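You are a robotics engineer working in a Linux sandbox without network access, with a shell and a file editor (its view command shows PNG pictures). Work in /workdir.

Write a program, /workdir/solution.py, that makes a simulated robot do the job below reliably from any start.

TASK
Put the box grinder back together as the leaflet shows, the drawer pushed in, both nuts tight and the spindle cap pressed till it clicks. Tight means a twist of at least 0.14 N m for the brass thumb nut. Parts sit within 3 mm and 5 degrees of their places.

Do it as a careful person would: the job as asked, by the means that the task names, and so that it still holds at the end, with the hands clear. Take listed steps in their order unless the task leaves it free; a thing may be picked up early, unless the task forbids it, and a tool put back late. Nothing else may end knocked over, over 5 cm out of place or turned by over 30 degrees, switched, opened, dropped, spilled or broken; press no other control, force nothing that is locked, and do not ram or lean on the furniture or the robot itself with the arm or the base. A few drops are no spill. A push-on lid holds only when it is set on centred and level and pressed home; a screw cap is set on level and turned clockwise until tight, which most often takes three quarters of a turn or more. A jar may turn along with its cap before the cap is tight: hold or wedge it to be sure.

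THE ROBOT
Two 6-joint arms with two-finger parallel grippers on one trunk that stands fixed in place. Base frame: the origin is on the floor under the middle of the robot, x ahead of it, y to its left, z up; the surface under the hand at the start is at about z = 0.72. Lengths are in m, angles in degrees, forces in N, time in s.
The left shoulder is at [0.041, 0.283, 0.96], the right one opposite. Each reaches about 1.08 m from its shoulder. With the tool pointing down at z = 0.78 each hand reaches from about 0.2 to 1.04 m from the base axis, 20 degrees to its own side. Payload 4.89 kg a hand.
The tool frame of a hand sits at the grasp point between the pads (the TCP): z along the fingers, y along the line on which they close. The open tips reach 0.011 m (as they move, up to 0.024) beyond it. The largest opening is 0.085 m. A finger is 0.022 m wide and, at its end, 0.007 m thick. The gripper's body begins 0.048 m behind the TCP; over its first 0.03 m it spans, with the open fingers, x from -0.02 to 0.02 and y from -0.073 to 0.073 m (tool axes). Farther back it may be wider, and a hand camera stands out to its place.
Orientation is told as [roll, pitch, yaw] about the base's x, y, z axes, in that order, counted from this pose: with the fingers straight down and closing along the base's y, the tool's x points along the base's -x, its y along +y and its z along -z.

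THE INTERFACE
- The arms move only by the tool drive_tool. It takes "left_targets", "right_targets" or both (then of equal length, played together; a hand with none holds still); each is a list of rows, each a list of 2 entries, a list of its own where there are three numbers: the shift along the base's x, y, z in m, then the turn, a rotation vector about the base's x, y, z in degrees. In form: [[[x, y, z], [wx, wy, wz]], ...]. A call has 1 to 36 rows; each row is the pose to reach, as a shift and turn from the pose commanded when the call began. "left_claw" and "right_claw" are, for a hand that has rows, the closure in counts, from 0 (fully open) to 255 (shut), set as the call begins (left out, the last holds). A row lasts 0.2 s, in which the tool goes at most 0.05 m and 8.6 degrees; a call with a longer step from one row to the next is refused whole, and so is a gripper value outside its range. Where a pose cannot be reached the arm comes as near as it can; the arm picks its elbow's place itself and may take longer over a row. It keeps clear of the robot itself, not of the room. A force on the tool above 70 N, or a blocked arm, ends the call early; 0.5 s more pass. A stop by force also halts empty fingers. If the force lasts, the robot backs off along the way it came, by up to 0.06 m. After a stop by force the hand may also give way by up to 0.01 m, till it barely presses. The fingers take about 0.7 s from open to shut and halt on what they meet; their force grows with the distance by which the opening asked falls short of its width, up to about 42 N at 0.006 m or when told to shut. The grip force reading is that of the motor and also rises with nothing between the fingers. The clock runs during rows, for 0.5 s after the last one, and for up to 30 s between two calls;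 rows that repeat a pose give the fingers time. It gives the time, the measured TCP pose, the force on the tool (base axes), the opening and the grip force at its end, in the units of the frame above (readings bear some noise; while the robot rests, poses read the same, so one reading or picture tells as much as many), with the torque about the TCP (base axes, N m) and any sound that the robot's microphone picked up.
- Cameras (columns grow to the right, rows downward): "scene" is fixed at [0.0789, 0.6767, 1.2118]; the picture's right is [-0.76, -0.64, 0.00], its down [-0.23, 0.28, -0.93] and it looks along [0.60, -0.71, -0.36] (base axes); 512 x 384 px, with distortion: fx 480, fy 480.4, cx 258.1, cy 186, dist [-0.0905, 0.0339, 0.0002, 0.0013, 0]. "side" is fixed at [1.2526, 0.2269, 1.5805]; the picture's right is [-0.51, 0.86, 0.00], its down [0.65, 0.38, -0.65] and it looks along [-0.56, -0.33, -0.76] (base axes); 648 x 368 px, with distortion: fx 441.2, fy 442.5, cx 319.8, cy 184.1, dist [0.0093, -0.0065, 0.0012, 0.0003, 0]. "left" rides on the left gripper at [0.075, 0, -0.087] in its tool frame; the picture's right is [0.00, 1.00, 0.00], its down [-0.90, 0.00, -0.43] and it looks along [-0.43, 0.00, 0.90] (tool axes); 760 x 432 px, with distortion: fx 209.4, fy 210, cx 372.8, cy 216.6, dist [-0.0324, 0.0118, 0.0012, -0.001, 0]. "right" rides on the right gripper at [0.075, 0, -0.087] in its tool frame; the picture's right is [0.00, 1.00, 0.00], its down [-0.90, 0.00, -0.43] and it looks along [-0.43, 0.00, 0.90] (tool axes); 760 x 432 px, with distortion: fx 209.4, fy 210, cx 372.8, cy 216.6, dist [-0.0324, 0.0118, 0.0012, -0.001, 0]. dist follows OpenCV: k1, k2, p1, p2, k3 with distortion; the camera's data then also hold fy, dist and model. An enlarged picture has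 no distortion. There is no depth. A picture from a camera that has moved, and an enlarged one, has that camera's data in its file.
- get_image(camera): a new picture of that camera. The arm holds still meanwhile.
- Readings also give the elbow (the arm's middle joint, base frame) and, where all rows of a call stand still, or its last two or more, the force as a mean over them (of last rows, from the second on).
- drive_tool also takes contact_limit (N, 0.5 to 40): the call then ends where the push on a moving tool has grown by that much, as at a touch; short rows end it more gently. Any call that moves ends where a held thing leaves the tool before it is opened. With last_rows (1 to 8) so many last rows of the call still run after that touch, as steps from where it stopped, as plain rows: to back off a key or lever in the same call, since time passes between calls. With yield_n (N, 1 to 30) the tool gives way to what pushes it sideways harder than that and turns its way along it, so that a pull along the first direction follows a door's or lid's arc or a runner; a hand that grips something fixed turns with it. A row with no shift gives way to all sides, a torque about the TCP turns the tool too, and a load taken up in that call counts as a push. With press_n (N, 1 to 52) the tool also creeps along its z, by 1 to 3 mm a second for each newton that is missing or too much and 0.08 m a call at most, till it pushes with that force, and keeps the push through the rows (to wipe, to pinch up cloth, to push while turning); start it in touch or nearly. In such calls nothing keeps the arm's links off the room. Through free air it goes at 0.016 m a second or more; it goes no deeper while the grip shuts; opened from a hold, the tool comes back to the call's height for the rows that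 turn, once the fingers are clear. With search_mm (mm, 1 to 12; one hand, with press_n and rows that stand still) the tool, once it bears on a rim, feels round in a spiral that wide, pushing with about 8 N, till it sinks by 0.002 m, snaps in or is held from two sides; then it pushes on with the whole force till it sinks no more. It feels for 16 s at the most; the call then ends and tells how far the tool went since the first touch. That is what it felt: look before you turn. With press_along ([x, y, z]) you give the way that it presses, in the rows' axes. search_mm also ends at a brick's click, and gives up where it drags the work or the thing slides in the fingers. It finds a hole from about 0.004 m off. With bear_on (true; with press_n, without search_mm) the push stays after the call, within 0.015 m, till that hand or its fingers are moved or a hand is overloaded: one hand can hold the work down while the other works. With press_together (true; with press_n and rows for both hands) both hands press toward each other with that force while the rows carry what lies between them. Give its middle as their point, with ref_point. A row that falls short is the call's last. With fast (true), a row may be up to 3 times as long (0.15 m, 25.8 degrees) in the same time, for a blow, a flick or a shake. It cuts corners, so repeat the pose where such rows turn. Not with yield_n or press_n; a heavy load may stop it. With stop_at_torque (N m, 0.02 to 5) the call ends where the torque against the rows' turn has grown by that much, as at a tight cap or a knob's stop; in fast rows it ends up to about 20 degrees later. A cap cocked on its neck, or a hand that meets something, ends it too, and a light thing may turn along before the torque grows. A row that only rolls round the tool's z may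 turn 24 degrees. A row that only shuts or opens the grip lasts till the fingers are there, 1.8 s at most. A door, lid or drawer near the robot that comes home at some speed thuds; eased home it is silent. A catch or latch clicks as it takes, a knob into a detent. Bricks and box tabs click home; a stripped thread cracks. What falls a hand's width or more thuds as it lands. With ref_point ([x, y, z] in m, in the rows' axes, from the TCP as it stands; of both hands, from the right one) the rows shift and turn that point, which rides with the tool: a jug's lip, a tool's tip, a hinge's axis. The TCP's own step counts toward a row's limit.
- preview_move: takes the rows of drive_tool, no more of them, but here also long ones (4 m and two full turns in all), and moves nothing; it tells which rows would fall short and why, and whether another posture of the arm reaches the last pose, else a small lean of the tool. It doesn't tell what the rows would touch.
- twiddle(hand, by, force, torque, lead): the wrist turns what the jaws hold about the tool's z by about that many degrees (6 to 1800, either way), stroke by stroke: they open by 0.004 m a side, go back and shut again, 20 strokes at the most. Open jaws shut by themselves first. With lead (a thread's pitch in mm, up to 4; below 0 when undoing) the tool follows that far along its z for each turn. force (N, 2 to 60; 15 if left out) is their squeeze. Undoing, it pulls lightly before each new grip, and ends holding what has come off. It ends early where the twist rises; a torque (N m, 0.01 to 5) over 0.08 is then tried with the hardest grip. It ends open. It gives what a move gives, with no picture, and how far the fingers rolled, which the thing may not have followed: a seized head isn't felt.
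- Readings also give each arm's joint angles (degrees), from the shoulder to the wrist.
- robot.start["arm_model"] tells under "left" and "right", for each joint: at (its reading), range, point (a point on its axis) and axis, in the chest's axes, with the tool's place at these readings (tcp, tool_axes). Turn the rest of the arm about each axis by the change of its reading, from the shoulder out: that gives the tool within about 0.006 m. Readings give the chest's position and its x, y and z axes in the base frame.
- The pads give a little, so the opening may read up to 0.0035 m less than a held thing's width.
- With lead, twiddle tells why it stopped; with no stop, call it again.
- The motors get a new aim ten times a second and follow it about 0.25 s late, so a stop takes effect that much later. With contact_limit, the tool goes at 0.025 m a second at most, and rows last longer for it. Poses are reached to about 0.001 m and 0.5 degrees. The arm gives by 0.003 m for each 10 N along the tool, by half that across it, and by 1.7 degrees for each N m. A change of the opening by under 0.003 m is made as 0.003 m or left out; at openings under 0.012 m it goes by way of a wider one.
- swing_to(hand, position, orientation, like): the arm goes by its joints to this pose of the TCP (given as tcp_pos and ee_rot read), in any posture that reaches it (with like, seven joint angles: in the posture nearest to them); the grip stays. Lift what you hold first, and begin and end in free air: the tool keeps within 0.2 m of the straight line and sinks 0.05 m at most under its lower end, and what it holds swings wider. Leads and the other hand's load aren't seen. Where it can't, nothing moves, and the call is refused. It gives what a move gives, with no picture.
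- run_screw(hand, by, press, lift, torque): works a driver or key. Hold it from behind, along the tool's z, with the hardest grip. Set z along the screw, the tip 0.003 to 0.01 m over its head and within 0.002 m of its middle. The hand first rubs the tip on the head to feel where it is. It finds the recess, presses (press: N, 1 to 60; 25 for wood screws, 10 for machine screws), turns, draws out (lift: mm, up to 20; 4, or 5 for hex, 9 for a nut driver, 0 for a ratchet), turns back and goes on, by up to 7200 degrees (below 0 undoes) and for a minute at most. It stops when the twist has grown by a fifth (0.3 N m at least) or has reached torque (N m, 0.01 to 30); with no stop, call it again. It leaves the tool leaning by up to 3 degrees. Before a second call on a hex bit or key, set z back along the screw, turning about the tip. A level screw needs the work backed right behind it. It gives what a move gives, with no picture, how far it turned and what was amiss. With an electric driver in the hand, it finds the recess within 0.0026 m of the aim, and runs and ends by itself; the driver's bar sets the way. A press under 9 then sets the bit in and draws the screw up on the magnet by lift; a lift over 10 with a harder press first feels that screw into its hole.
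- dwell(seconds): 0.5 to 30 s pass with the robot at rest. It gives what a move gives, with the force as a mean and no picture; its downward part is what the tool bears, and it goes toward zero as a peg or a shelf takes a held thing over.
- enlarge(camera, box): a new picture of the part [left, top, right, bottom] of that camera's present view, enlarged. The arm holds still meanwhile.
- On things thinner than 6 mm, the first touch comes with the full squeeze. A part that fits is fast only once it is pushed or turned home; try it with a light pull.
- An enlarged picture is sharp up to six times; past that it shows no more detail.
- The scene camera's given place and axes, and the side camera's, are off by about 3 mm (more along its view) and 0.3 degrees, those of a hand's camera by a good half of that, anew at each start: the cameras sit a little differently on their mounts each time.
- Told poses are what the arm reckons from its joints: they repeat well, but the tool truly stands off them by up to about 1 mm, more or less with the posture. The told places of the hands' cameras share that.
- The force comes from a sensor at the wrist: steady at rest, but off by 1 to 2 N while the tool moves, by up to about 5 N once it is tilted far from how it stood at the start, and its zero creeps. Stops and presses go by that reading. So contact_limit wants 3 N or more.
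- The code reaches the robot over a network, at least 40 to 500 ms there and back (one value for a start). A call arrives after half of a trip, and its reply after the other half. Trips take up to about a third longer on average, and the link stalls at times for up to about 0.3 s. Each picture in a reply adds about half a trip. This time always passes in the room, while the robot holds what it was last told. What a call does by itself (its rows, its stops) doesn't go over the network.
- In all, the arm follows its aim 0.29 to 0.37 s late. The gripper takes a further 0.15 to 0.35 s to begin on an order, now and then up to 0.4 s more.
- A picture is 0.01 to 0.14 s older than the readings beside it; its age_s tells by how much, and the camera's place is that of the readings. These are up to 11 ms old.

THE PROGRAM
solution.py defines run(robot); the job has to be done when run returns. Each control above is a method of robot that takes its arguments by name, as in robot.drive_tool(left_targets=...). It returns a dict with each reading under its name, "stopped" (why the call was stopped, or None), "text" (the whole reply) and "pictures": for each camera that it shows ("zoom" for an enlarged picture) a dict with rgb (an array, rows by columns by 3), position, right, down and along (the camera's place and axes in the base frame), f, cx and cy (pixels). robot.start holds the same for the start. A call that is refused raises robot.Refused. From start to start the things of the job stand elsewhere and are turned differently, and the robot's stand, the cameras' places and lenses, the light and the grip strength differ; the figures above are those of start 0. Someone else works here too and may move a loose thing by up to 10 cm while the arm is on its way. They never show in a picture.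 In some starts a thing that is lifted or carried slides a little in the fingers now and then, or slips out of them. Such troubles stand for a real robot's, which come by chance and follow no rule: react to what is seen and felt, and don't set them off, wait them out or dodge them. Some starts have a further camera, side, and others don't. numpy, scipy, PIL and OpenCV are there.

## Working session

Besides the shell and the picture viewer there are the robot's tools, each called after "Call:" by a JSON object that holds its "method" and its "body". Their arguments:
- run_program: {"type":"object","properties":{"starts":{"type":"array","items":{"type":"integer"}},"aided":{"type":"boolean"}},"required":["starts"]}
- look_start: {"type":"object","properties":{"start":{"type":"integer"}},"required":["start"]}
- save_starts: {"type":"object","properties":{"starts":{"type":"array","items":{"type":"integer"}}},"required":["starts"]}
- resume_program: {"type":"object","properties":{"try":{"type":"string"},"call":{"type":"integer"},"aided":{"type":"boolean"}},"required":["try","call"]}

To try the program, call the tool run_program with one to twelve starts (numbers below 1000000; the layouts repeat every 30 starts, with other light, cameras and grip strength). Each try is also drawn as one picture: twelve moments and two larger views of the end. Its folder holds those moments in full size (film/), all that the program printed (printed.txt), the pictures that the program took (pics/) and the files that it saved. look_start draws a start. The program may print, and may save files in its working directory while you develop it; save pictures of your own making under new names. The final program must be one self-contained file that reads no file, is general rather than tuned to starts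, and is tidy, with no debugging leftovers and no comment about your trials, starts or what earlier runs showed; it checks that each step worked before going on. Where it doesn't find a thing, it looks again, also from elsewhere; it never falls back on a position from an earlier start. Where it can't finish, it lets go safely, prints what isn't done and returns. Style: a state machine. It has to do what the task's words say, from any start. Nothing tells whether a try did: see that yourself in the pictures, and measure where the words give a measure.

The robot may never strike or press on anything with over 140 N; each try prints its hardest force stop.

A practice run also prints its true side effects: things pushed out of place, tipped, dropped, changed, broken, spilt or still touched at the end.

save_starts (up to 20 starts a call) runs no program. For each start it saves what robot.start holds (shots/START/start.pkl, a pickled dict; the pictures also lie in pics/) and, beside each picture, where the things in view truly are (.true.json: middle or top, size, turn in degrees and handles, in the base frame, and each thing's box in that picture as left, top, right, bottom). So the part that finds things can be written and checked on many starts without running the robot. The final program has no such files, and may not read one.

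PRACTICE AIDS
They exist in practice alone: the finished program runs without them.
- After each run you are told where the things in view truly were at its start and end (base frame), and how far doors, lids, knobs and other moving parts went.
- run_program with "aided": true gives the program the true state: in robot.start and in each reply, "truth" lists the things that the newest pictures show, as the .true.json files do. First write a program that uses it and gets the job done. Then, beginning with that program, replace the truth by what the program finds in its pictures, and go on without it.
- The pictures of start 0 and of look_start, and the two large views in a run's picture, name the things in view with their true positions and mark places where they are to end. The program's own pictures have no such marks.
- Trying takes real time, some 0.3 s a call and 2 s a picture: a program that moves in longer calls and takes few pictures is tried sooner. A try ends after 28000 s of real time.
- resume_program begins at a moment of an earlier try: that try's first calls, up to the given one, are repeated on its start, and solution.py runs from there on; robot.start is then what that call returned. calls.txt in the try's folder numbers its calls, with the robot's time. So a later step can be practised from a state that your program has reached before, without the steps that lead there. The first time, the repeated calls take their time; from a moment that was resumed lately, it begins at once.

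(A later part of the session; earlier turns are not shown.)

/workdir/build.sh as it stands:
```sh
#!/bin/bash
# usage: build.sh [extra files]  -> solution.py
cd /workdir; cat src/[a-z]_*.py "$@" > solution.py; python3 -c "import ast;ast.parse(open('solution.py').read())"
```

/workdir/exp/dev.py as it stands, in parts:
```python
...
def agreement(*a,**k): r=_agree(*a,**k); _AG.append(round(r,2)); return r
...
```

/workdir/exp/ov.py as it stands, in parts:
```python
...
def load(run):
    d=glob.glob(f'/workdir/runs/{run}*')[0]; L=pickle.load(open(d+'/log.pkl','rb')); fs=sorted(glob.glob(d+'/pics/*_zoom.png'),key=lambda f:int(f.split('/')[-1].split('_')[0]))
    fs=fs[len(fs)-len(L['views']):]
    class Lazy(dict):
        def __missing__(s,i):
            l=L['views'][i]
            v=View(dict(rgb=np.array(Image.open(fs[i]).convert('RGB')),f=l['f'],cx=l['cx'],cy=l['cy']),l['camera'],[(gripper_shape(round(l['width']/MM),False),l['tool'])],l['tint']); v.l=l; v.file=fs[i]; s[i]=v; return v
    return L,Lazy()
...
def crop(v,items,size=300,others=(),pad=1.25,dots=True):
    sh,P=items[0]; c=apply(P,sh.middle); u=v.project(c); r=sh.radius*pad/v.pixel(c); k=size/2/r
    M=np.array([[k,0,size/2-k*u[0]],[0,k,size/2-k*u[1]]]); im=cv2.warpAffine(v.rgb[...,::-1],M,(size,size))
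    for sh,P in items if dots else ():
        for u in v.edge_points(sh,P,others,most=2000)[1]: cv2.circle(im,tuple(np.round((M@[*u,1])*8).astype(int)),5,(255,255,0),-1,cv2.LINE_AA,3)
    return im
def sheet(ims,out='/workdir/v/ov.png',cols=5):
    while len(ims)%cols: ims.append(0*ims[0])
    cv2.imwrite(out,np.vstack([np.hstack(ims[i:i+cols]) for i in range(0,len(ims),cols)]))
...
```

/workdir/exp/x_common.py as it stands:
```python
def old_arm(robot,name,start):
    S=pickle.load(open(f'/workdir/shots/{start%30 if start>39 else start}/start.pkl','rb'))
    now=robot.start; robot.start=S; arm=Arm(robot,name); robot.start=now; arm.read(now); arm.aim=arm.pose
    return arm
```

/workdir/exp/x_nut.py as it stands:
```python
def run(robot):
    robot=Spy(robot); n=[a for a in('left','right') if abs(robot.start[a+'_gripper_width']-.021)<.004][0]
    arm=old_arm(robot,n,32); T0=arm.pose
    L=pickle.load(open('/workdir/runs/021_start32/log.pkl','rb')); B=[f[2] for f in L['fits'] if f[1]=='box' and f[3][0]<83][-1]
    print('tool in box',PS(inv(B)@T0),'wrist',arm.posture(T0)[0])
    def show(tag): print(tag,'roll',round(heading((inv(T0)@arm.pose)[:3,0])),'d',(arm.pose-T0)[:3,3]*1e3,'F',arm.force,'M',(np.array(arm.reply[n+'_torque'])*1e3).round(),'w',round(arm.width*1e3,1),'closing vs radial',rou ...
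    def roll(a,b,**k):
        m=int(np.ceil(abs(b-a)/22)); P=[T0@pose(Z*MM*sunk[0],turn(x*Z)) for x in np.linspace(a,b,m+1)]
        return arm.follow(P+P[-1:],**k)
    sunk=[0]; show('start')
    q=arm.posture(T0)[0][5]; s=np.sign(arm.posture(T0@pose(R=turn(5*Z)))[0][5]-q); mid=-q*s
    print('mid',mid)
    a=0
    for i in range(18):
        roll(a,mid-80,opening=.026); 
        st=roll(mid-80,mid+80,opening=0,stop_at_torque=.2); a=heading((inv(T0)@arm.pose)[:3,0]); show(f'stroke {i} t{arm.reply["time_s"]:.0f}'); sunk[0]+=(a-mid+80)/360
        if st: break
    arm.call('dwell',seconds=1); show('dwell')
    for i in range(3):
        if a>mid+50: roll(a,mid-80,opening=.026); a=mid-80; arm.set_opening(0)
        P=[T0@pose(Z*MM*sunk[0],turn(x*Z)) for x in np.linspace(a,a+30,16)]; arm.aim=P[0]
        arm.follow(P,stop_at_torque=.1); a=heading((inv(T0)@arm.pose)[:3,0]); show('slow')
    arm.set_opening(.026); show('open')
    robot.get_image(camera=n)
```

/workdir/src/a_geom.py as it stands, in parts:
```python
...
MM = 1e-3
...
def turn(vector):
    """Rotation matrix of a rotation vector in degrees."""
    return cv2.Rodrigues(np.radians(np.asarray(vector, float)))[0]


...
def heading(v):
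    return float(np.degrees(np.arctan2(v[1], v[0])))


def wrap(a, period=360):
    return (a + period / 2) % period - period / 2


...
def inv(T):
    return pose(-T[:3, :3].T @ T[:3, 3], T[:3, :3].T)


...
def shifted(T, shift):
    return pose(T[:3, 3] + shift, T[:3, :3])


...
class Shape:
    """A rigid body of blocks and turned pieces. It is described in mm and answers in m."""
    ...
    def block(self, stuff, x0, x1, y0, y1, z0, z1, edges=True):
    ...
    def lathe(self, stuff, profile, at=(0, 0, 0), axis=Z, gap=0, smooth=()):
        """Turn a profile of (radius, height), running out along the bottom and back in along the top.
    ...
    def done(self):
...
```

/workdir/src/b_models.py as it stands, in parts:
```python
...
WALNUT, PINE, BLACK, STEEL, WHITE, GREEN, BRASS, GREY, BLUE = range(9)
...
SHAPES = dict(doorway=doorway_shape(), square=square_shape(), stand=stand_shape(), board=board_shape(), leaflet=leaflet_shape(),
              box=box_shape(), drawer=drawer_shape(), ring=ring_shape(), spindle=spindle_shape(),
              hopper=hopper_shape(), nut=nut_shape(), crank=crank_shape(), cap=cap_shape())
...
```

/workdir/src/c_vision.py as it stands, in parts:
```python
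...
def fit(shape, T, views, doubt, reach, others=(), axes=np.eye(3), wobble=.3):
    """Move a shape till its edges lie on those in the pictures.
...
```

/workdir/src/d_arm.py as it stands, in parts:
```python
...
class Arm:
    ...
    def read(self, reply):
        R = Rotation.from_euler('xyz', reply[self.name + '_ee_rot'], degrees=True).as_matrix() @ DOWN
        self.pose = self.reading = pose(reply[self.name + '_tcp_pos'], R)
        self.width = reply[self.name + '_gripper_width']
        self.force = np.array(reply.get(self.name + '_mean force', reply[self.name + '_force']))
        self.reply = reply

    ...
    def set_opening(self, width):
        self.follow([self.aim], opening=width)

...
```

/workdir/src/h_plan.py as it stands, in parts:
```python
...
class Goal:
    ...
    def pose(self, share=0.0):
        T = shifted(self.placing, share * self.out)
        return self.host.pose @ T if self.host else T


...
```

Call:
{"method": "resume_program", "body": {"try": "021_start32", "call": 217}}

```text
start 32: the program ran to its end; ended at 727 s after 34 calls; force stops 0; side effects: none; picture: runs/025_start32/film.png
truly, at the start (base frame, m): grinder box middle [0.773, 0.013, 0.775], turned 173.0 degrees; grounds drawer middle [0.725, -0.219, 0.751], turned 168.0 degrees; burr ring middle [0.631, 0.083, 0.739], turned -99.0 degrees; burr spindle middle [0.942, -0.16, 0.764], turned 156.0 degrees; grinder hopper middle [0.825, 0.175, 0.751], turned 0.0 degrees; grinder crank middle [0.871, -0.351, 0.744], turned -106.0 degrees; brass thumb nut middle [0.66, -0.357, 0.736], turned 65.0 degrees; brass thumb nut middle [0.733, -0.387, 0.73], turned 156.0 degrees; spindle cap middle [0.802, -0.36, 0.737], turned 143.0 degrees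; grey work board middle [0.765, -0.07, 0.73], turned -90.0 degrees
truly, at the end (base frame, m): grinder box middle [0.77, -0.009, 0.775], turned -82.0 degrees; grounds drawer middle [0.748, -0.013, 0.761], turned -82.0 degrees; burr ring middle [0.771, -0.009, 0.807], turned -82.0 degrees; burr spindle middle [0.771, -0.009, 0.832], turned 169.0 degrees; grinder hopper middle [0.771, -0.009, 0.829], turned -37.0 degrees; grinder crank middle [0.871, -0.351, 0.744], turned -106.0 degrees; brass thumb nut middle [0.716, 0.032, 0.818], turned 89.0 degrees; brass thumb nut middle [0.824, -0.05, 0.818], turned -91.0 degrees; spindle cap middle [0.802, -0.36, 0.737], turned 143.0 degrees; grey work board middle [0.765, -0.07, 0.73], turned -90.0 degrees; blue shorts middle [0.876, 0.383, 0.752], its own corners (two of the hem, then the upper outer ends) [[0.863, 0.337, 0.721], [0.989, 0.349, 0.721], [0.994, 0.457, 0.726], [0.863, 0.483, 0.723]], the middle of its top edge [0.953, 0.408, 0.721], 18% lying open; leaflet middle [1.038, -0.445, 0.853], turned -88.0 degrees
he tool got
mid 0.9120001390027193
stroke 0 t628 roll 81 d [-0.2  0.1 -0.4] F [-0.3 -0.4  0. ] M [60. 30.  0.] w 21.9 closing vs radial 24 
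stroke 1 t635 roll 81 d [-0.5  0.  -1. ] F [-0.3  0.  -0.3] M [  0. -50.  10.] w 21.6 closing vs radial 24 
stroke 2 t641 roll 81 d [-0.5 -0.2 -1.3] F [-2.7 -1.6 -0.7] M [-30. -70.  30.] w 21.6 closing vs radial 24 
stroke 3 t648 roll 81 d [-0.4 -0.5 -1.7] F [-2.4 -1.6 -0.2] M [-50.  60.  10.] w 21.9 closing vs radial 24 
stroke 4 t654 roll 81 d [-0.4 -0.5 -2.1] F [-2.5 -1.3 -0.3] M [-60.  10.   0.] w 21.6 closing vs radial 24 
stroke 5 t660 roll 81 d [-0.1 -0.4 -2.8] F [-2.5 -1.1 -0.3] M [-90.  20.  30.] w 21.6 closing vs radial 24 
stroke 6 t667 roll 81 d [-0.4 -0.5 -3.1] F [-2.7 -1.2 -0.8] M [-60.  40.  20.] w 21.9 closing vs radial 24 
stroke 7 t674 roll 81 d [-0.3 -0.2 -3.4] F [ 0.1  0.4 -0.4] M [-80.  50.  20.] w 21.6 closing vs radial 24 
stroke 8 t680 roll 81 d [-0.3  0.2 -3.6] F [-0.3  0.1 -0.4] M [  0. -20.  30.] w 21.6 closing vs radial 24 
stroke 9 t688 roll 81 d [-0.5 -0.2 -4.4] F [-0.9  0.7 -2.4] M [-50. -40. -30.] w 21.9 closing vs radial 24 
stroke 10 t696 roll 81 d [-0.2 -0.2 -4.7] F [-1.3  1.3 -0.7] M [-160.  -40.    0.] w 21.6 closing vs radial 24 
stroke 11 t704 roll 81 d [-0.1  0.  -4.9] F [-0.3  0.2  0.2] M [-30.   0.  10.] w 21.6 closing vs radial 24 
stroke 12 t710 roll 81 d [-0.3 -0.2 -5.4] F [-0.5  0.5 -0.5] M [-80. -30. -10.] w 21.9 closing vs radial 24 
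stroke 13 t716 roll 13 d [-0.2 -0.2 -5.2] F [-0.4  0.4 -0.7] M [-60. -80. -40.] w 21.6 closing vs radial -87 stopped in row 8 (left hand): the torque grew by the amount asked; the commanded pose is now the measured one
dwell roll 11 d [-0.2 -0.2 -5.3] F [ 0.07  0.64 -0.2 ] M [-190.   30.  -10.] w 21.6 closing vs radial -86 
slow roll 20 d [-0.2 -0.2 -5.3] F [ 0.6  0.4 -0.8] M [-80.  50. -90.] w 21.3 closing vs radial 86 stopped in row 7 (left hand): the torque grew by the amount asked; the commanded pose is now the measured one
slow roll 20 d [-0.2 -0.1 -5.3] F [-0.8  0.3  0.1] M [  40.  -70. -110.] w 21.3 closing vs radial 85 stopped in row 4 (left hand): the torque grew by the amount asked; the commanded pose is now the measured one
slow roll 24 d [-0.2 -0.1 -5.3] F [-0.1  0.3 -0.4] M [ -60.   30. -110.] w 21.3 closing vs radial 81 stopped in row 4 (left hand): the torque grew by the amount asked; the commanded pose is now the measured one
open roll 24 d [-0.2 -0.1 -5.3] F [-0.45  0.25 -0.4 ] M [-20. -50.  10.] w 26.5 closing vs radial 81
```

```bash
cd /workdir && python3 - <<'E'
s=open('/workdir/exp/x_nut.py').read()
s=s[:s.index("    a=0\n")]
s+='''    a=0
    for i in range(18):
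        roll(a,mid-80,opening=.026); 
        st=roll(mid-80,mid+80,opening=0,stop_at_torque=.1); a=heading((inv(T0)@arm.pose)[:3,0]); sunk[0]+=(a-mid+80)/360
        if st: break
    show(f'stroke {i}')
    for k in range(2):
        roll(a,mid-80,opening=.026); a=mid-80; arm.set_opening(0); show('shut')
        for i in range(12):
            roll(a,a+5); a+=5; show(f'{a-mid+80:.0f}')
            if abs(arm.reply[n+'_torque'][2])>.42: break
    arm.set_opening(.026); show('open')
    robot.get_image(camera=n)
'''
s=s.replace('''"d',(arm.pose-T0)[:3,3]*1e3,''','').replace(""",'closing vs radial',round(wrap(heading(arm.pose[:3,1])-heading((B-T0)[:3,3]),180))""","").replace("'d',(arm.pose-T0)[:3,3]*1e3,","")
open('/workdir/exp/x_nut.py','w').write(s)
E
./build.sh exp/dev.py exp/x_common.py exp/x_nut.py
```

```text
(no output)
```

Call:
{"method": "resume_program", "body": {"try": "021_start32", "call": 217}}

```text
start 32: the program ran to its end; ended at 772 s after 58 calls; force stops 0; side effects: none; picture: runs/026_start32/film.png
truly, at the start (base frame, m): grinder box middle [0.773, 0.013, 0.775], turned 173.0 degrees; grounds drawer middle [0.725, -0.219, 0.751], turned 168.0 degrees; burr ring middle [0.631, 0.083, 0.739], turned -99.0 degrees; burr spindle middle [0.942, -0.16, 0.764], turned 156.0 degrees; grinder hopper middle [0.825, 0.175, 0.751], turned 0.0 degrees; grinder crank middle [0.871, -0.351, 0.744], turned -106.0 degrees; brass thumb nut middle [0.66, -0.357, 0.736], turned 65.0 degrees; brass thumb nut middle [0.733, -0.387, 0.73], turned 156.0 degrees; spindle cap middle [0.802, -0.36, 0.737], turned 143.0 degrees; grey work board middle [0.765, -0.07, 0.73], turned -90.0 degrees
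truly, at the end (base frame, m): grinder box middle [0.77, -0.009, 0.775], turned -82.0 degrees; grounds drawer middle [0.748, -0.012, 0.761], turned -82.0 degrees; burr ring middle [0.771, -0.009, 0.807], turned -82.0 degrees; burr spindle middle [0.771, -0.009, 0.832], turned 169.0 degrees; grinder hopper middle [0.771, -0.009, 0.829], turned -38.0 degrees; grinder crank middle [0.871, -0.351, 0.744], turned -106.0 degrees; brass thumb nut middle [0.716, 0.032, 0.818], turned 89.0 degrees; brass thumb nut middle [0.824, -0.05, 0.818], turned -102.0 degrees; spindle cap middle [0.802, -0.36, 0.737], turned 143.0 degrees; grey work board middle [0.765, -0.07, 0.73], turned -90.0 degrees; blue shorts middle [0.876, 0.383, 0.752], its own corners (two of the hem, then the upper outer ends) [[0.863, 0.337, 0.721], [0.989, 0.349, 0.721], [0.994, 0.457, 0.726], [0.863, 0.483, 0.723]], the middle of its top edge [0.953, 0.408, 0.721], 18% lying open; leaflet middle [1.038, -0.445, 0.853], turned -88.0 degrees
tool in box (47.9 47.8 116.2 y-119.9 t179.9) wrist [23.01 68.64 25.4  94.24 90.    0.91]
start roll 0 F [-0.3  0.2  0.7] M [  0. -20.  40.] w 21.6 stopped in row 11 (left hand): the force on the tool changed by as much as was asked; the commanded pose now lies on the row's line, as far along as the tool got
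mid 0.9120001390027193
stroke 13 roll 6 F [-0.6  0.4 -0.2] M [-90. -10. -30.] w 21.6 stopped in row 8 (left hand): the torque grew by the amount asked; the commanded pose is now the measured one
shut roll -79 F [-0.65  0.54 -0.39] M [-10.  50. -10.] w 21.6 
5 roll -75 F [-1.2  0.7 -0.6] M [-120. -160.   60.] w 21.3 
10 roll -70 F [ 0.   0.2 -0.6] M [-30.   0.  50.] w 21.3 
15 roll -65 F [ 0.4  0.4 -0.5] M [-140.  -10.   90.] w 21.3 
20 roll -60 F [ 0.   0.9 -0.4] M [-160.    0.  130.] w 21.3 
25 roll -55 F [-0.2  0.6  0.1] M [-140.  -30.  190.] w 21.6 
30 roll -50 F [0.6 0.1 0.2] M [-50. -40. 130.] w 21.6 
35 roll -45 F [-0.3  0.5 -0.1] M [-110.  -30.  170.] w 21.9 
40 roll -40 F [-0.4  0.7  0.5] M [-150.    0.  110.] w 21.9 
45 roll -35 F [ 0.1  0.  -0.3] M [-70. -20.  50.] w 21.6 
50 roll -30 F [ 0.   0.8 -0.7] M [-170.  -10.   90.] w 21.6 
55 roll -25 F [-0.4  0.3 -0.1] M [-60.   0. 150.] w 21.3 
60 roll -20 F [ 0.1 -0.4 -0.3] M [-130.   70.  160.] w 21.6 
shut roll -80 F [-0.92  1.05  0.01] M [ 20.  80. -10.] w 21.6 
5 roll -75 F [-0.8  1.1 -0.2] M [-130.  -20.  150.] w 21.9 
10 roll -70 F [0.8 0.8 0. ] M [-110.   60.  110.] w 21.9 
15 roll -65 F [ 0.2  0.4 -0.5] M [-120.  -10.   80.] w 21.9 
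20 roll -60 F [ 1.2  0.5 -0.1] M [-150.   30.   30.] w 21.6 
25 roll -55 F [0.7 0.7 0.1] M [-130.   30.  120.] w 21.3 
30 roll -50 F [0.6 0.2 0.3] M [-40. 120. 180.] w 21.6 
35 roll -45 F [0.  0.6 0.1] M [-80.  50. 160.] w 21.9 
40 roll -40 F [ 0.1  0.2 -0.2] M [-190.  -30.   80.] w 21.9 
45 roll -35 F [0.2 0.5 0.4] M [-60.  40.  70.] w 21.9 
50 roll -30 F [-0.1 -0.2  0.8] M [-50.   0.  10.] w 21.6 
55 roll -25 F [ 0.1 -0.2 -0.3] M [-50.   0. 130.] w 21.3 
60 roll -20 F [-0.2  0.5 -0.2] M [-170.  -60.  190.] w 21.6 
open roll -20 F [ 0.46  0.48 -0.27] M [-100.   50.   10.] w 26.7
```

```bash
cd /workdir && for s in 30 32 34 35 37 38 39 49 53; do echo "== $s"; grep -E "  square|placed crank|grip crank" runs/021_start$s/log.txt | cut -c1-170 | head -5; done; grep -B8 -A12 "short spindle" runs/021_start49/log.txt | cut -c1-170 | head -40
```

```text
== 30
[1072s c337 v141]   square [0.64, 0.63, 0.63, 0.55, 0.84, 0.84, 0.84, 0.83, 0.66] (0.1 0.1 58.8 y114.2 t0.4)
[1119s c356 v149]   grip crank [0.88, 0.89] d[-0.26 -0.23  0.23] r[-0.11 -0.82 -0.41] w21.5
[1128s c359 v150]   grip crank [0.93, 0.93] d[ 0.11  0.18 -0.14] r[0.23 0.38 0.31] w21.5
[1146s c369 v154]   square [0.74, 0.74, 0.74, 0.58, 0.59, 0.59, 0.53, 0.74, 0.74] (0.0 0.1 58.5 y-156.1 t0.3)
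[1179s c382 v158]   grip crank [0.9, 0.89] d[-0.02  0.02  0.3 ] r[-0.05  0.94 -0.13] w21.8
== 32
[1149s c335 v135]   square [0.48, 0.47, 0.47, 0.49, 0.75, 0.89, 0.89, 0.88, 0.56] (0.1 1.0 58.3 y161.7 t0.1)
[1171s c346 v139]   grip crank [0.86, 0.86] d[-0.05 -0.08  0.05] r[-0.25 -0.15  0.23] w18.1
[1179s c351 v142]   grip crank [0.91, 0.91] d[0.09 0.11 0.21] r[-0.14  0.18 -0.05] w18.1
[1194s c359 v144] placed crank (0.7 0.6 122.0 y0.1 t1.0)
== 34
[952s c286 v117]   square [0.61, 0.58, 0.56, 0.52, 0.51, 0.75, 0.75, 0.75, 0.76] (0.1 -0.3 58.6 y49.2 t0.2)
[987s c305 v124]   square [0.62, 0.61, 0.61, 0.54, 0.5, 0.5, 0.51, 0.56, 0.61] (-0.1 -0.7 59.0 y49.0 t0.2)
[1029s c324 v132]   grip crank [0.92, 0.92] d[-0.36 -0.06 -0.36] r[0.33 0.19 0.22] w22.0
[1034s c326 v133]   grip crank [0.93, 0.93] d[ 0.01 -0.01 -0.01] r[0.02 0.   0.02] w22.0
[1054s c338 v137]   square [0.71, 0.71, 0.71, 0.57, 0.54, 0.54, 0.53, 0.71, 0.71] (-0.2 -0.6 59.0 y49.3 t0.1)
== 35
[778s c237 v91]   square [0.85, 0.85, 0.85, 0.64, 0.63, 0.5, 0.5, 0.54, 0.58] (0.5 -0.3 58.2 y161.7 t0.5)
[802s c249 v95]   grip crank [0.87, 0.88] d[ 0.16 -0.05  0.22] r[-0.04 -0.01  0.12] w18.0
[811s c254 v98]   grip crank [0.9, 0.9] d[ 0.02 -0.02  0.12] r[0.09 0.09 0.  ] w18.0
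[828s c262 v100] placed crank (0.1 -1.5 121.6 y-0.3 t0.6)
== 37
[720s c253 v104]   square [0.8, 0.8, 0.8, 0.61, 0.48, 0.45, 0.73, 0.81, 0.81] (-0.1 0.3 58.6 y-150.4 t0.2)
[738s c264 v108]   grip crank [0.9, 0.9] d[-0.02 -0.14  0.17] r[-0.05  0.05  0.51] w17.9
[747s c270 v111]   grip crank [0.94, 0.94] d[-0.01  0.   -0.03] r[ 0.08 -0.02 -0.08] w17.9
[758s c277 v113] placed crank (0.5 0.1 122.1 y3.3 t1.1)
== 38
[1072s c336 v138]   square [0.47, 0.42, 0.86, 0.88, 0.87, 0.88, 0.88, 0.69, 0.62] (0.6 0.5 58.9 y-30.9 t0.5)
[1091s c347 v142]   grip crank [0.9, 0.9] d[-0.05 -0.18  0.39] r[0.26 0.2  0.28] w18.0
[1100s c352 v145]   grip crank [0.89, 0.89] d[ 0.04 -0.07  0.04] r[ 0.13  0.08 -0.01] w18.0
[1114s c359 v147] placed crank (0.4 1.1 122.3 y0.0 t0.9)
== 39
[1032s c388 v180]   square [0.87, 0.86, 0.52, 0.48, 0.47, 0.47, 0.58, 0.87, 0.87] (0.3 -0.2 57.9 y-95.8 t0.6)
[1055s c400 v184]   grip crank [0.94, 0.94] d[ 0.09 -0.06  0.34] r[ 0.09 -0.14  0.35] w18.0
[1062s c405 v187]   grip crank [0.93, 0.87] d[-0.13  0.01  0.22] r[-0.01 -0.07  0.  ] w18.0
[1074s c412 v189] placed crank (-0.8 -0.8 121.8 y-0.5 t0.9)
== 49
[967s c346 v135]   square [0.58, 0.53, 0.53, 0.47, 0.46, 0.4, 0.43, 0.45, 0.54] (0.5 0.3 58.5 y129.5 t0.3)
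[988s c358 v139]   grip crank [0.97, 0.97] d[-0.82  0.05  0.24] r[-0.1  -0.55  0.03] w18.1
[997s c363 v142]   grip crank [0.95, 0.95] d[-0.15 -0.05  0.15] r[ 0.05 -0.09  0.09] w18.1
[1040s c372 v143]   grip crank [0.95, 0.94] d[-0.13  0.    0.04] r[ 0.02 -0.07  0.01] w18.1
[1044s c377 v146]   grip crank [0.95, 0.95] d[-0.04 -0.    0.05] r[ 0.02 -0.01 -0.01] w18.1
== 53
[1094s c313 v123]   square [0.58, 0.56, 0.57, 0.77, 0.87, 0.88, 0.88, 0.88, 0.88] (0.6 -0.1 58.4 y43.3 t0.1)
[1113s c324 v127]   grip crank [0.96, 0.96] d[-0.45  0.05  0.09] r[ 0.11 -0.14 -0.06] w18.1
[1120s c329 v130]   grip crank [0.92, 0.93] d[-0.03 -0.05  0.24] r[-0.07 -0.23 -0.11] w18.1
[1140s c337 v132] placed crank (0.5 -0.8 122.3 y-0.0 t0.6)
[488s c244 v94] ## carry spindle
[488s c245 v95]   grip spindle [0.87, 0.72] d[-0.04  0.56  0.04] r[-0.49  0.12 -0.5 ] w12.9
[488s c245 v95]   place seat (0.0 0.0 58.0 y120.0 t0.0) c0.0
[494s c247 v96]   refit box True 0.96 d[-0.4   0.06 -0.15] r[-0.09  0.03 -0.23]
[496s c248 v96] ## insert spindle
[496s c249 v97]   refit box True 0.92 d[-0.02  0.16  0.01] r[ 0.   -0.    0.07]
[496s c250 v98]   grip spindle [0.92, 0.73] d[0.   0.12 0.06] r[-0.24  0.01  0.09] w12.9
[504s c252 v98]     drive_tool {'contact_limit': 4} | stopped in row 19 (right hand): touch
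[504s c252 v98] short spindle d[0.31 0.22 0.35] r[ 0.2  -0.06 -0.27] [ 0.8 -2.3  3. ]
[504s c252 v98] short spindle d[0.31 0.22 0.35] r[ 0.2  -0.06 -0.27] [ 0.8 -2.3  3. ]
[505s c253 v98] !!  Trouble the right arm does not reach there
[505s c253 v98] ## recover spindle
[511s c256 v98] ## verify spindle
[511s c257 v99]   refit box True 0.92 d[-0.08 -0.35  0.22] r[0.06 0.09 0.18]
[511s c258 v100]   refit spindle True 0.9 d[-0.26  0.17 -0.03] r[-0.06  0.5  -0.76]
[511s c258 v100] placed spindle (-0.2 -0.4 58.3 y119.0 t0.5)
[511s c258 v100] ## choose spindle
[522s c263 v102]   search hopper 1.13 (825.5 275.1 729.1 y-0.1 t0.1)
[522s c263 v102] ## pick hopper
[522s c263 v102]   pick left 0 c0.0 lean 0 tilt 0 (825.5 275.1 729.0 y-0.1 t0.1)
[525s c265 v103]   refit hopper True 0.96 d[ 0.33 -0.13  0.03] r[ 0.01 -0.06  0.04]
[532s c269 v103] ## carry hopper
```

```bash
cd /workdir && cat > v/t1.py <<'E'
exec(open('/workdir/exp/ov.py').read().split("if __name__")[0])
ims=[]
for r in ('49','53','32'):
    L,V=load('021_start'+r); F=L['fits']; n=0
    for k,f in enumerate(F):
        if f[0]=='square' and n<1:
            n+=1
            for i in f[3]: ims.append(crop(V[i],[(SHAPES['square'],f[2])],370,pad=1.2))
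    n=0
    for k,f in enumerate(F):
        if f[1]=='crank' and f[0].startswith('grip') and F[k-1][1]=='box' and n<1:
            n+=1; ims.append(crop(V[f[3][0]],[(SHAPES['crank'],f[2])],370,pad=1.1)); ims.append(cv2.resize(V[f[3][0]].rgb[:,164:596,::-1],(370,370)))
sheet(ims,cols=4)
E
python3 v/t1.py
```

```text
(no output)
```

View /workdir/v/ov.png

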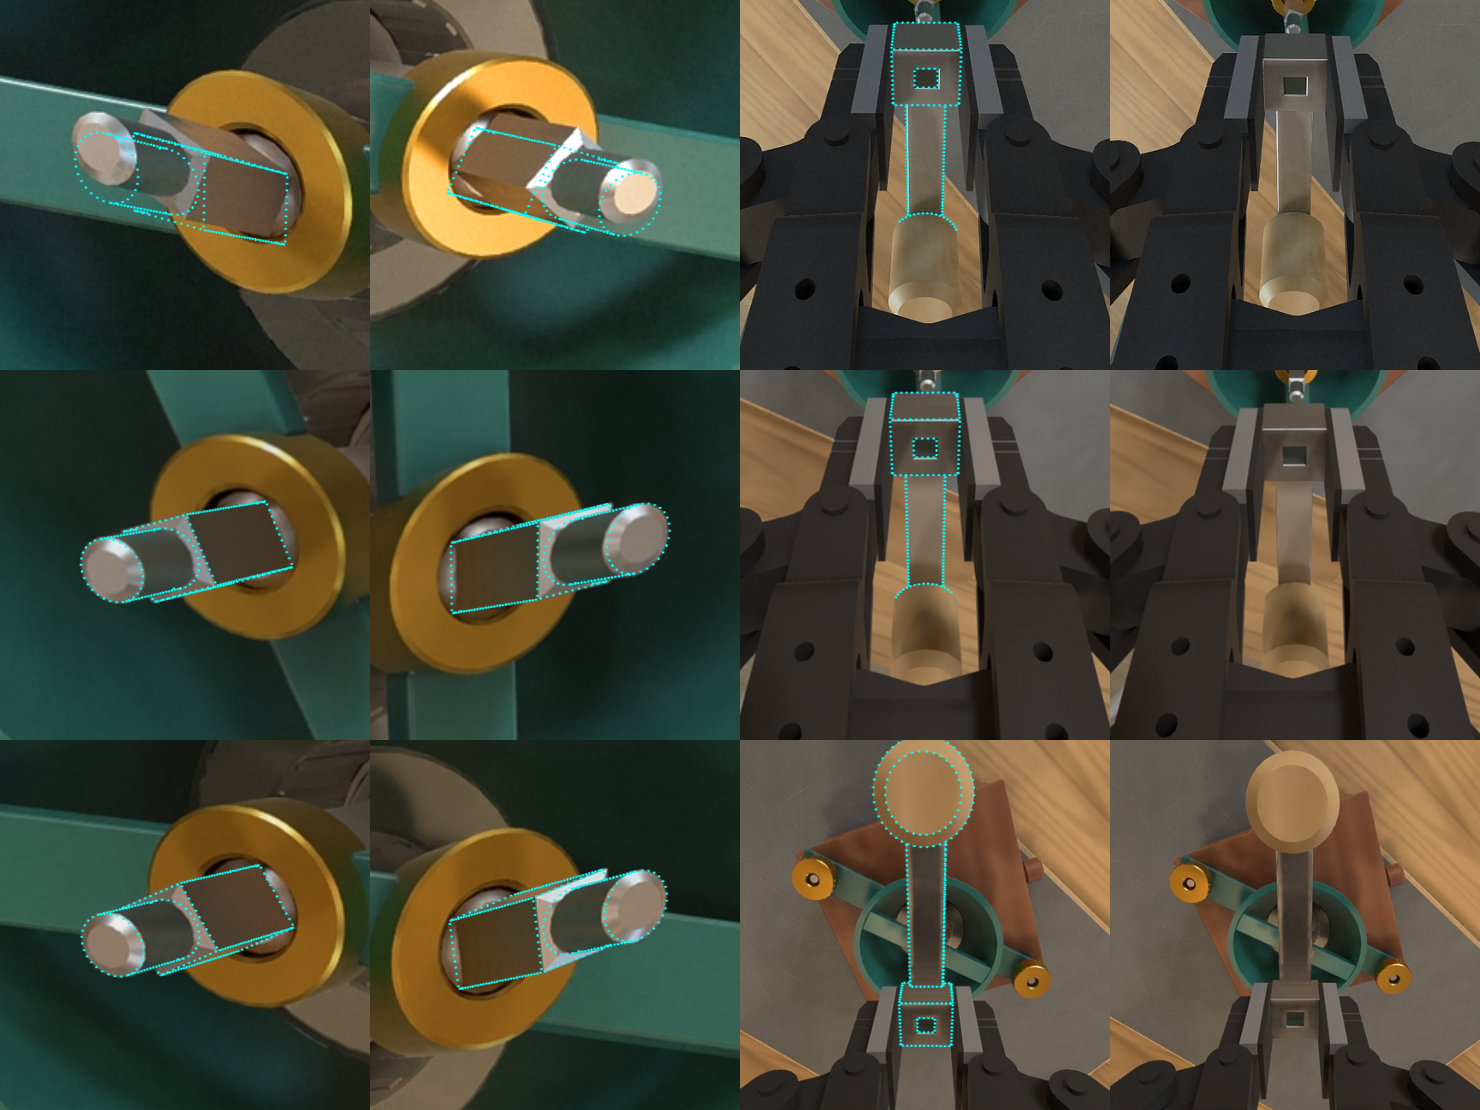

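```bash
cd /workdir && grep -h -o "heard: [a-z ,]*" runs/021_*/log.txt | sort | uniq -c; cat > v/t2.py <<'E'
exec(open('/workdir/exp/ov.py').read().split("if __name__")[0])
import time
def sq(top,ch):
    s=Shape(.5).block(STEEL,-2.82,2.82,-2.82,2.82,62,top)
    return s.lathe(STEEL,[(0,top),(2.35,top),(2.35,86.5-ch),(2.35-ch,86.5),(0,86.5)] if ch else [(0,top),(2.35,top),(2.35,86.5),(0,86.5)]).done()
cases=[]
for r in '30 32 34 35 37 38 39 49 53'.split():
    L,V=load('021_start'+r)
    for f in [f for f in L['fits'] if f[0]=='square'][:1]: cases.append((r,f[2],[V[i] for i in f[3]]))
for top,ch in ((77,0),(77,.8),(76,.8),(75.5,.8),(75,.8),(76,.6),(76,1)):
    s=sq(top,ch); out=[]
    for r,T,views in cases:
        if r=='49': continue
        F=fit(s,T,views,(1,1,1,.3,.3,6),1,wobble=.1); out.append((agreement(s,F,views),(F-T)[2,3]*1e3))
    print(top,ch,np.array(out)[:,0],np.mean(out,0))
E
python3 v/t2.py
```

```text
      8 heard: snap
      2 heard: thud 
77 0 [0.84 0.88 0.76 0.85 0.81 0.88 0.87 0.88] [0.85 0.04]
77 0.8 [0.85 0.9  0.78 0.88 0.82 0.88 0.89 0.89] [0.86 0.53]
76 0.8 [0.82 0.87 0.74 0.84 0.79 0.85 0.87 0.87] [0.83 0.69]
75.5 0.8 [0.8  0.84 0.73 0.83 0.77 0.82 0.85 0.85] [0.81 0.59]
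75 0.8 [0.78 0.83 0.71 0.83 0.75 0.81 0.84 0.84] [0.8 0.6]
76 0.6 [0.81 0.85 0.74 0.83 0.78 0.84 0.86 0.86] [0.82 0.67]
76 1 [0.81 0.85 0.74 0.84 0.78 0.84 0.86 0.85] [0.82 0.92]
```

```bash
cd /workdir && cat > v/t2.py <<'E'
exec(open('/workdir/exp/ov.py').read().split("if __name__")[0])
import time
s=Shape(.5).block(STEEL,-2.82,2.82,-2.82,2.82,62,77.3).lathe(STEEL,[(0,77),(2.35,77),(2.35,86.1),(1.55,86.9),(0,86.9)]).done()
cases=[]
for r in '30 32 34 35 37 38 39 49 53'.split():
    L,V=load('021_start'+r)
    for f in [f for f in L['fits'] if f[0]=='square'][:1]: cases.append((r,f[2],[V[i] for i in f[3]]))
def A(T0,views):
    return max(((agreement(s,T,views),T) for T in (fit(s,T0@pose(R=turn(y*Z)),views,(1,1,.5,.3,.3,6),1.5,wobble=.1) for y in range(0,90,10))),key=first)
def B(T0,views):
    st=[shifted(T0@pose(R=turn(y*Z)),[x*MM,z*MM,0]) for y in range(0,90,15) for x in np.arange(-2.4,2.5,.6) for z in np.arange(-2.4,2.5,.6)]
    sc=[agreement(s,T,views) for T in st]
    return max(((agreement(s,T,views),T) for T in (fit(s,st[i],views,(1,1,.5,.3,.3,6),1,wobble=.1) for i in np.argsort(sc)[-8:])),key=first)
def C(T0,views):
    st=[shifted(T0@pose(R=turn(y*Z)),[x*MM,z*MM,0]) for y in range(0,90,15) for x,z in((0,0),(1.3,0),(-1.3,0),(0,1.3),(0,-1.3))]
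    return max(((agreement(s,T,views),T) for T in (fit(s,T,views,(1,1,.5,.3,.3,6),1.5,wobble=.1) for T in st)),key=first)
rng=np.random.default_rng(0)
for r,T,views in cases:
    T=B(T,views)[1]; print(r,end=': ')
    for f in (A,B,C):
        t=time.time(); o=[]
        for k in range(3):
            a=rng.uniform(0,6.3); m,F=f(shifted(T@pose(R=turn(rng.uniform(0,90)*Z)),.0017*np.array([np.cos(a),np.sin(a),0])),views); o.append(f'{m:.2f}/{np.linalg.norm((F-T)[:2,3])*1e3:.1f}/{wrap(heading((inv(T)@F)[:3,0]),90):.0f}')
        print(f.__name__,*o,f'{(time.time()-t)/3:.1f}s',end=' | ')
    print()
E
python3 v/t2.py
```

```text
30: A 0.54/1.0/-14 0.57/0.7/-13 0.82/0.2/0 0.2s | B 0.83/0.2/-0 0.83/0.2/-0 0.83/0.2/0 1.8s | C 0.83/0.1/0 0.83/0.2/0 0.83/0.1/0 0.8s | 
32: A 0.89/0.5/0 0.62/1.2/-9 0.86/0.3/-2 0.2s | B 0.88/0.3/0 0.88/0.3/0 0.88/0.3/0 1.8s | C 0.88/0.2/-0 0.88/0.4/0 0.88/0.5/0 0.8s | 
34: A 0.53/0.8/11 0.76/0.1/-0 0.51/1.3/-15 0.2s | B 0.76/0.1/-0 0.76/0.1/-0 0.76/0.1/-0 2.0s | C 0.76/0.3/0 0.76/0.1/-0 0.77/0.1/-0 0.9s | 
35: A 0.87/0.6/2 0.56/0.8/-11 0.86/0.4/-0 0.3s | B 0.87/0.4/-0 0.87/0.3/-0 0.87/0.3/0 2.0s | C 0.87/0.3/0 0.87/0.2/0 0.87/0.3/0 0.9s | 
37: A 0.81/0.2/-0 0.48/1.1/43 0.48/1.2/43 0.2s | B 0.81/0.1/-0 0.81/0.2/0 0.81/0.2/-0 2.0s | C 0.81/0.1/-0 0.81/0.1/-0 0.81/0.2/-0 0.8s | 
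38: A 0.86/0.0/-0 0.48/1.3/-36 0.86/0.1/0 0.3s | B 0.86/0.1/0 0.86/0.1/0 0.86/0.0/0 2.0s | C 0.86/0.1/0 0.86/0.0/0 0.86/0.0/-0 0.8s | 
39: A 0.87/0.1/-0 0.87/0.1/0 0.87/0.3/0 0.2s | B 0.87/0.2/0 0.87/0.1/-0 0.88/0.3/-0 2.0s | C 0.87/0.1/0 0.87/0.4/-0 0.87/0.5/-0 0.8s | 
49: A 0.57/1.3/21 0.80/0.2/0 0.79/0.1/0 0.3s | B 0.79/0.1/0 0.79/0.1/0 0.79/0.1/0 2.0s | C 0.79/0.1/0 0.79/0.1/0 0.79/0.0/0 0.8s | 
53: A 0.88/0.2/0 0.59/0.7/10 0.88/0.3/0 0.3s | B 0.88/0.0/0 0.88/0.3/-0 0.88/0.2/-0 2.0s | C 0.88/0.1/-0 0.87/0.2/-0 0.88/0.2/0 0.8s | 
```

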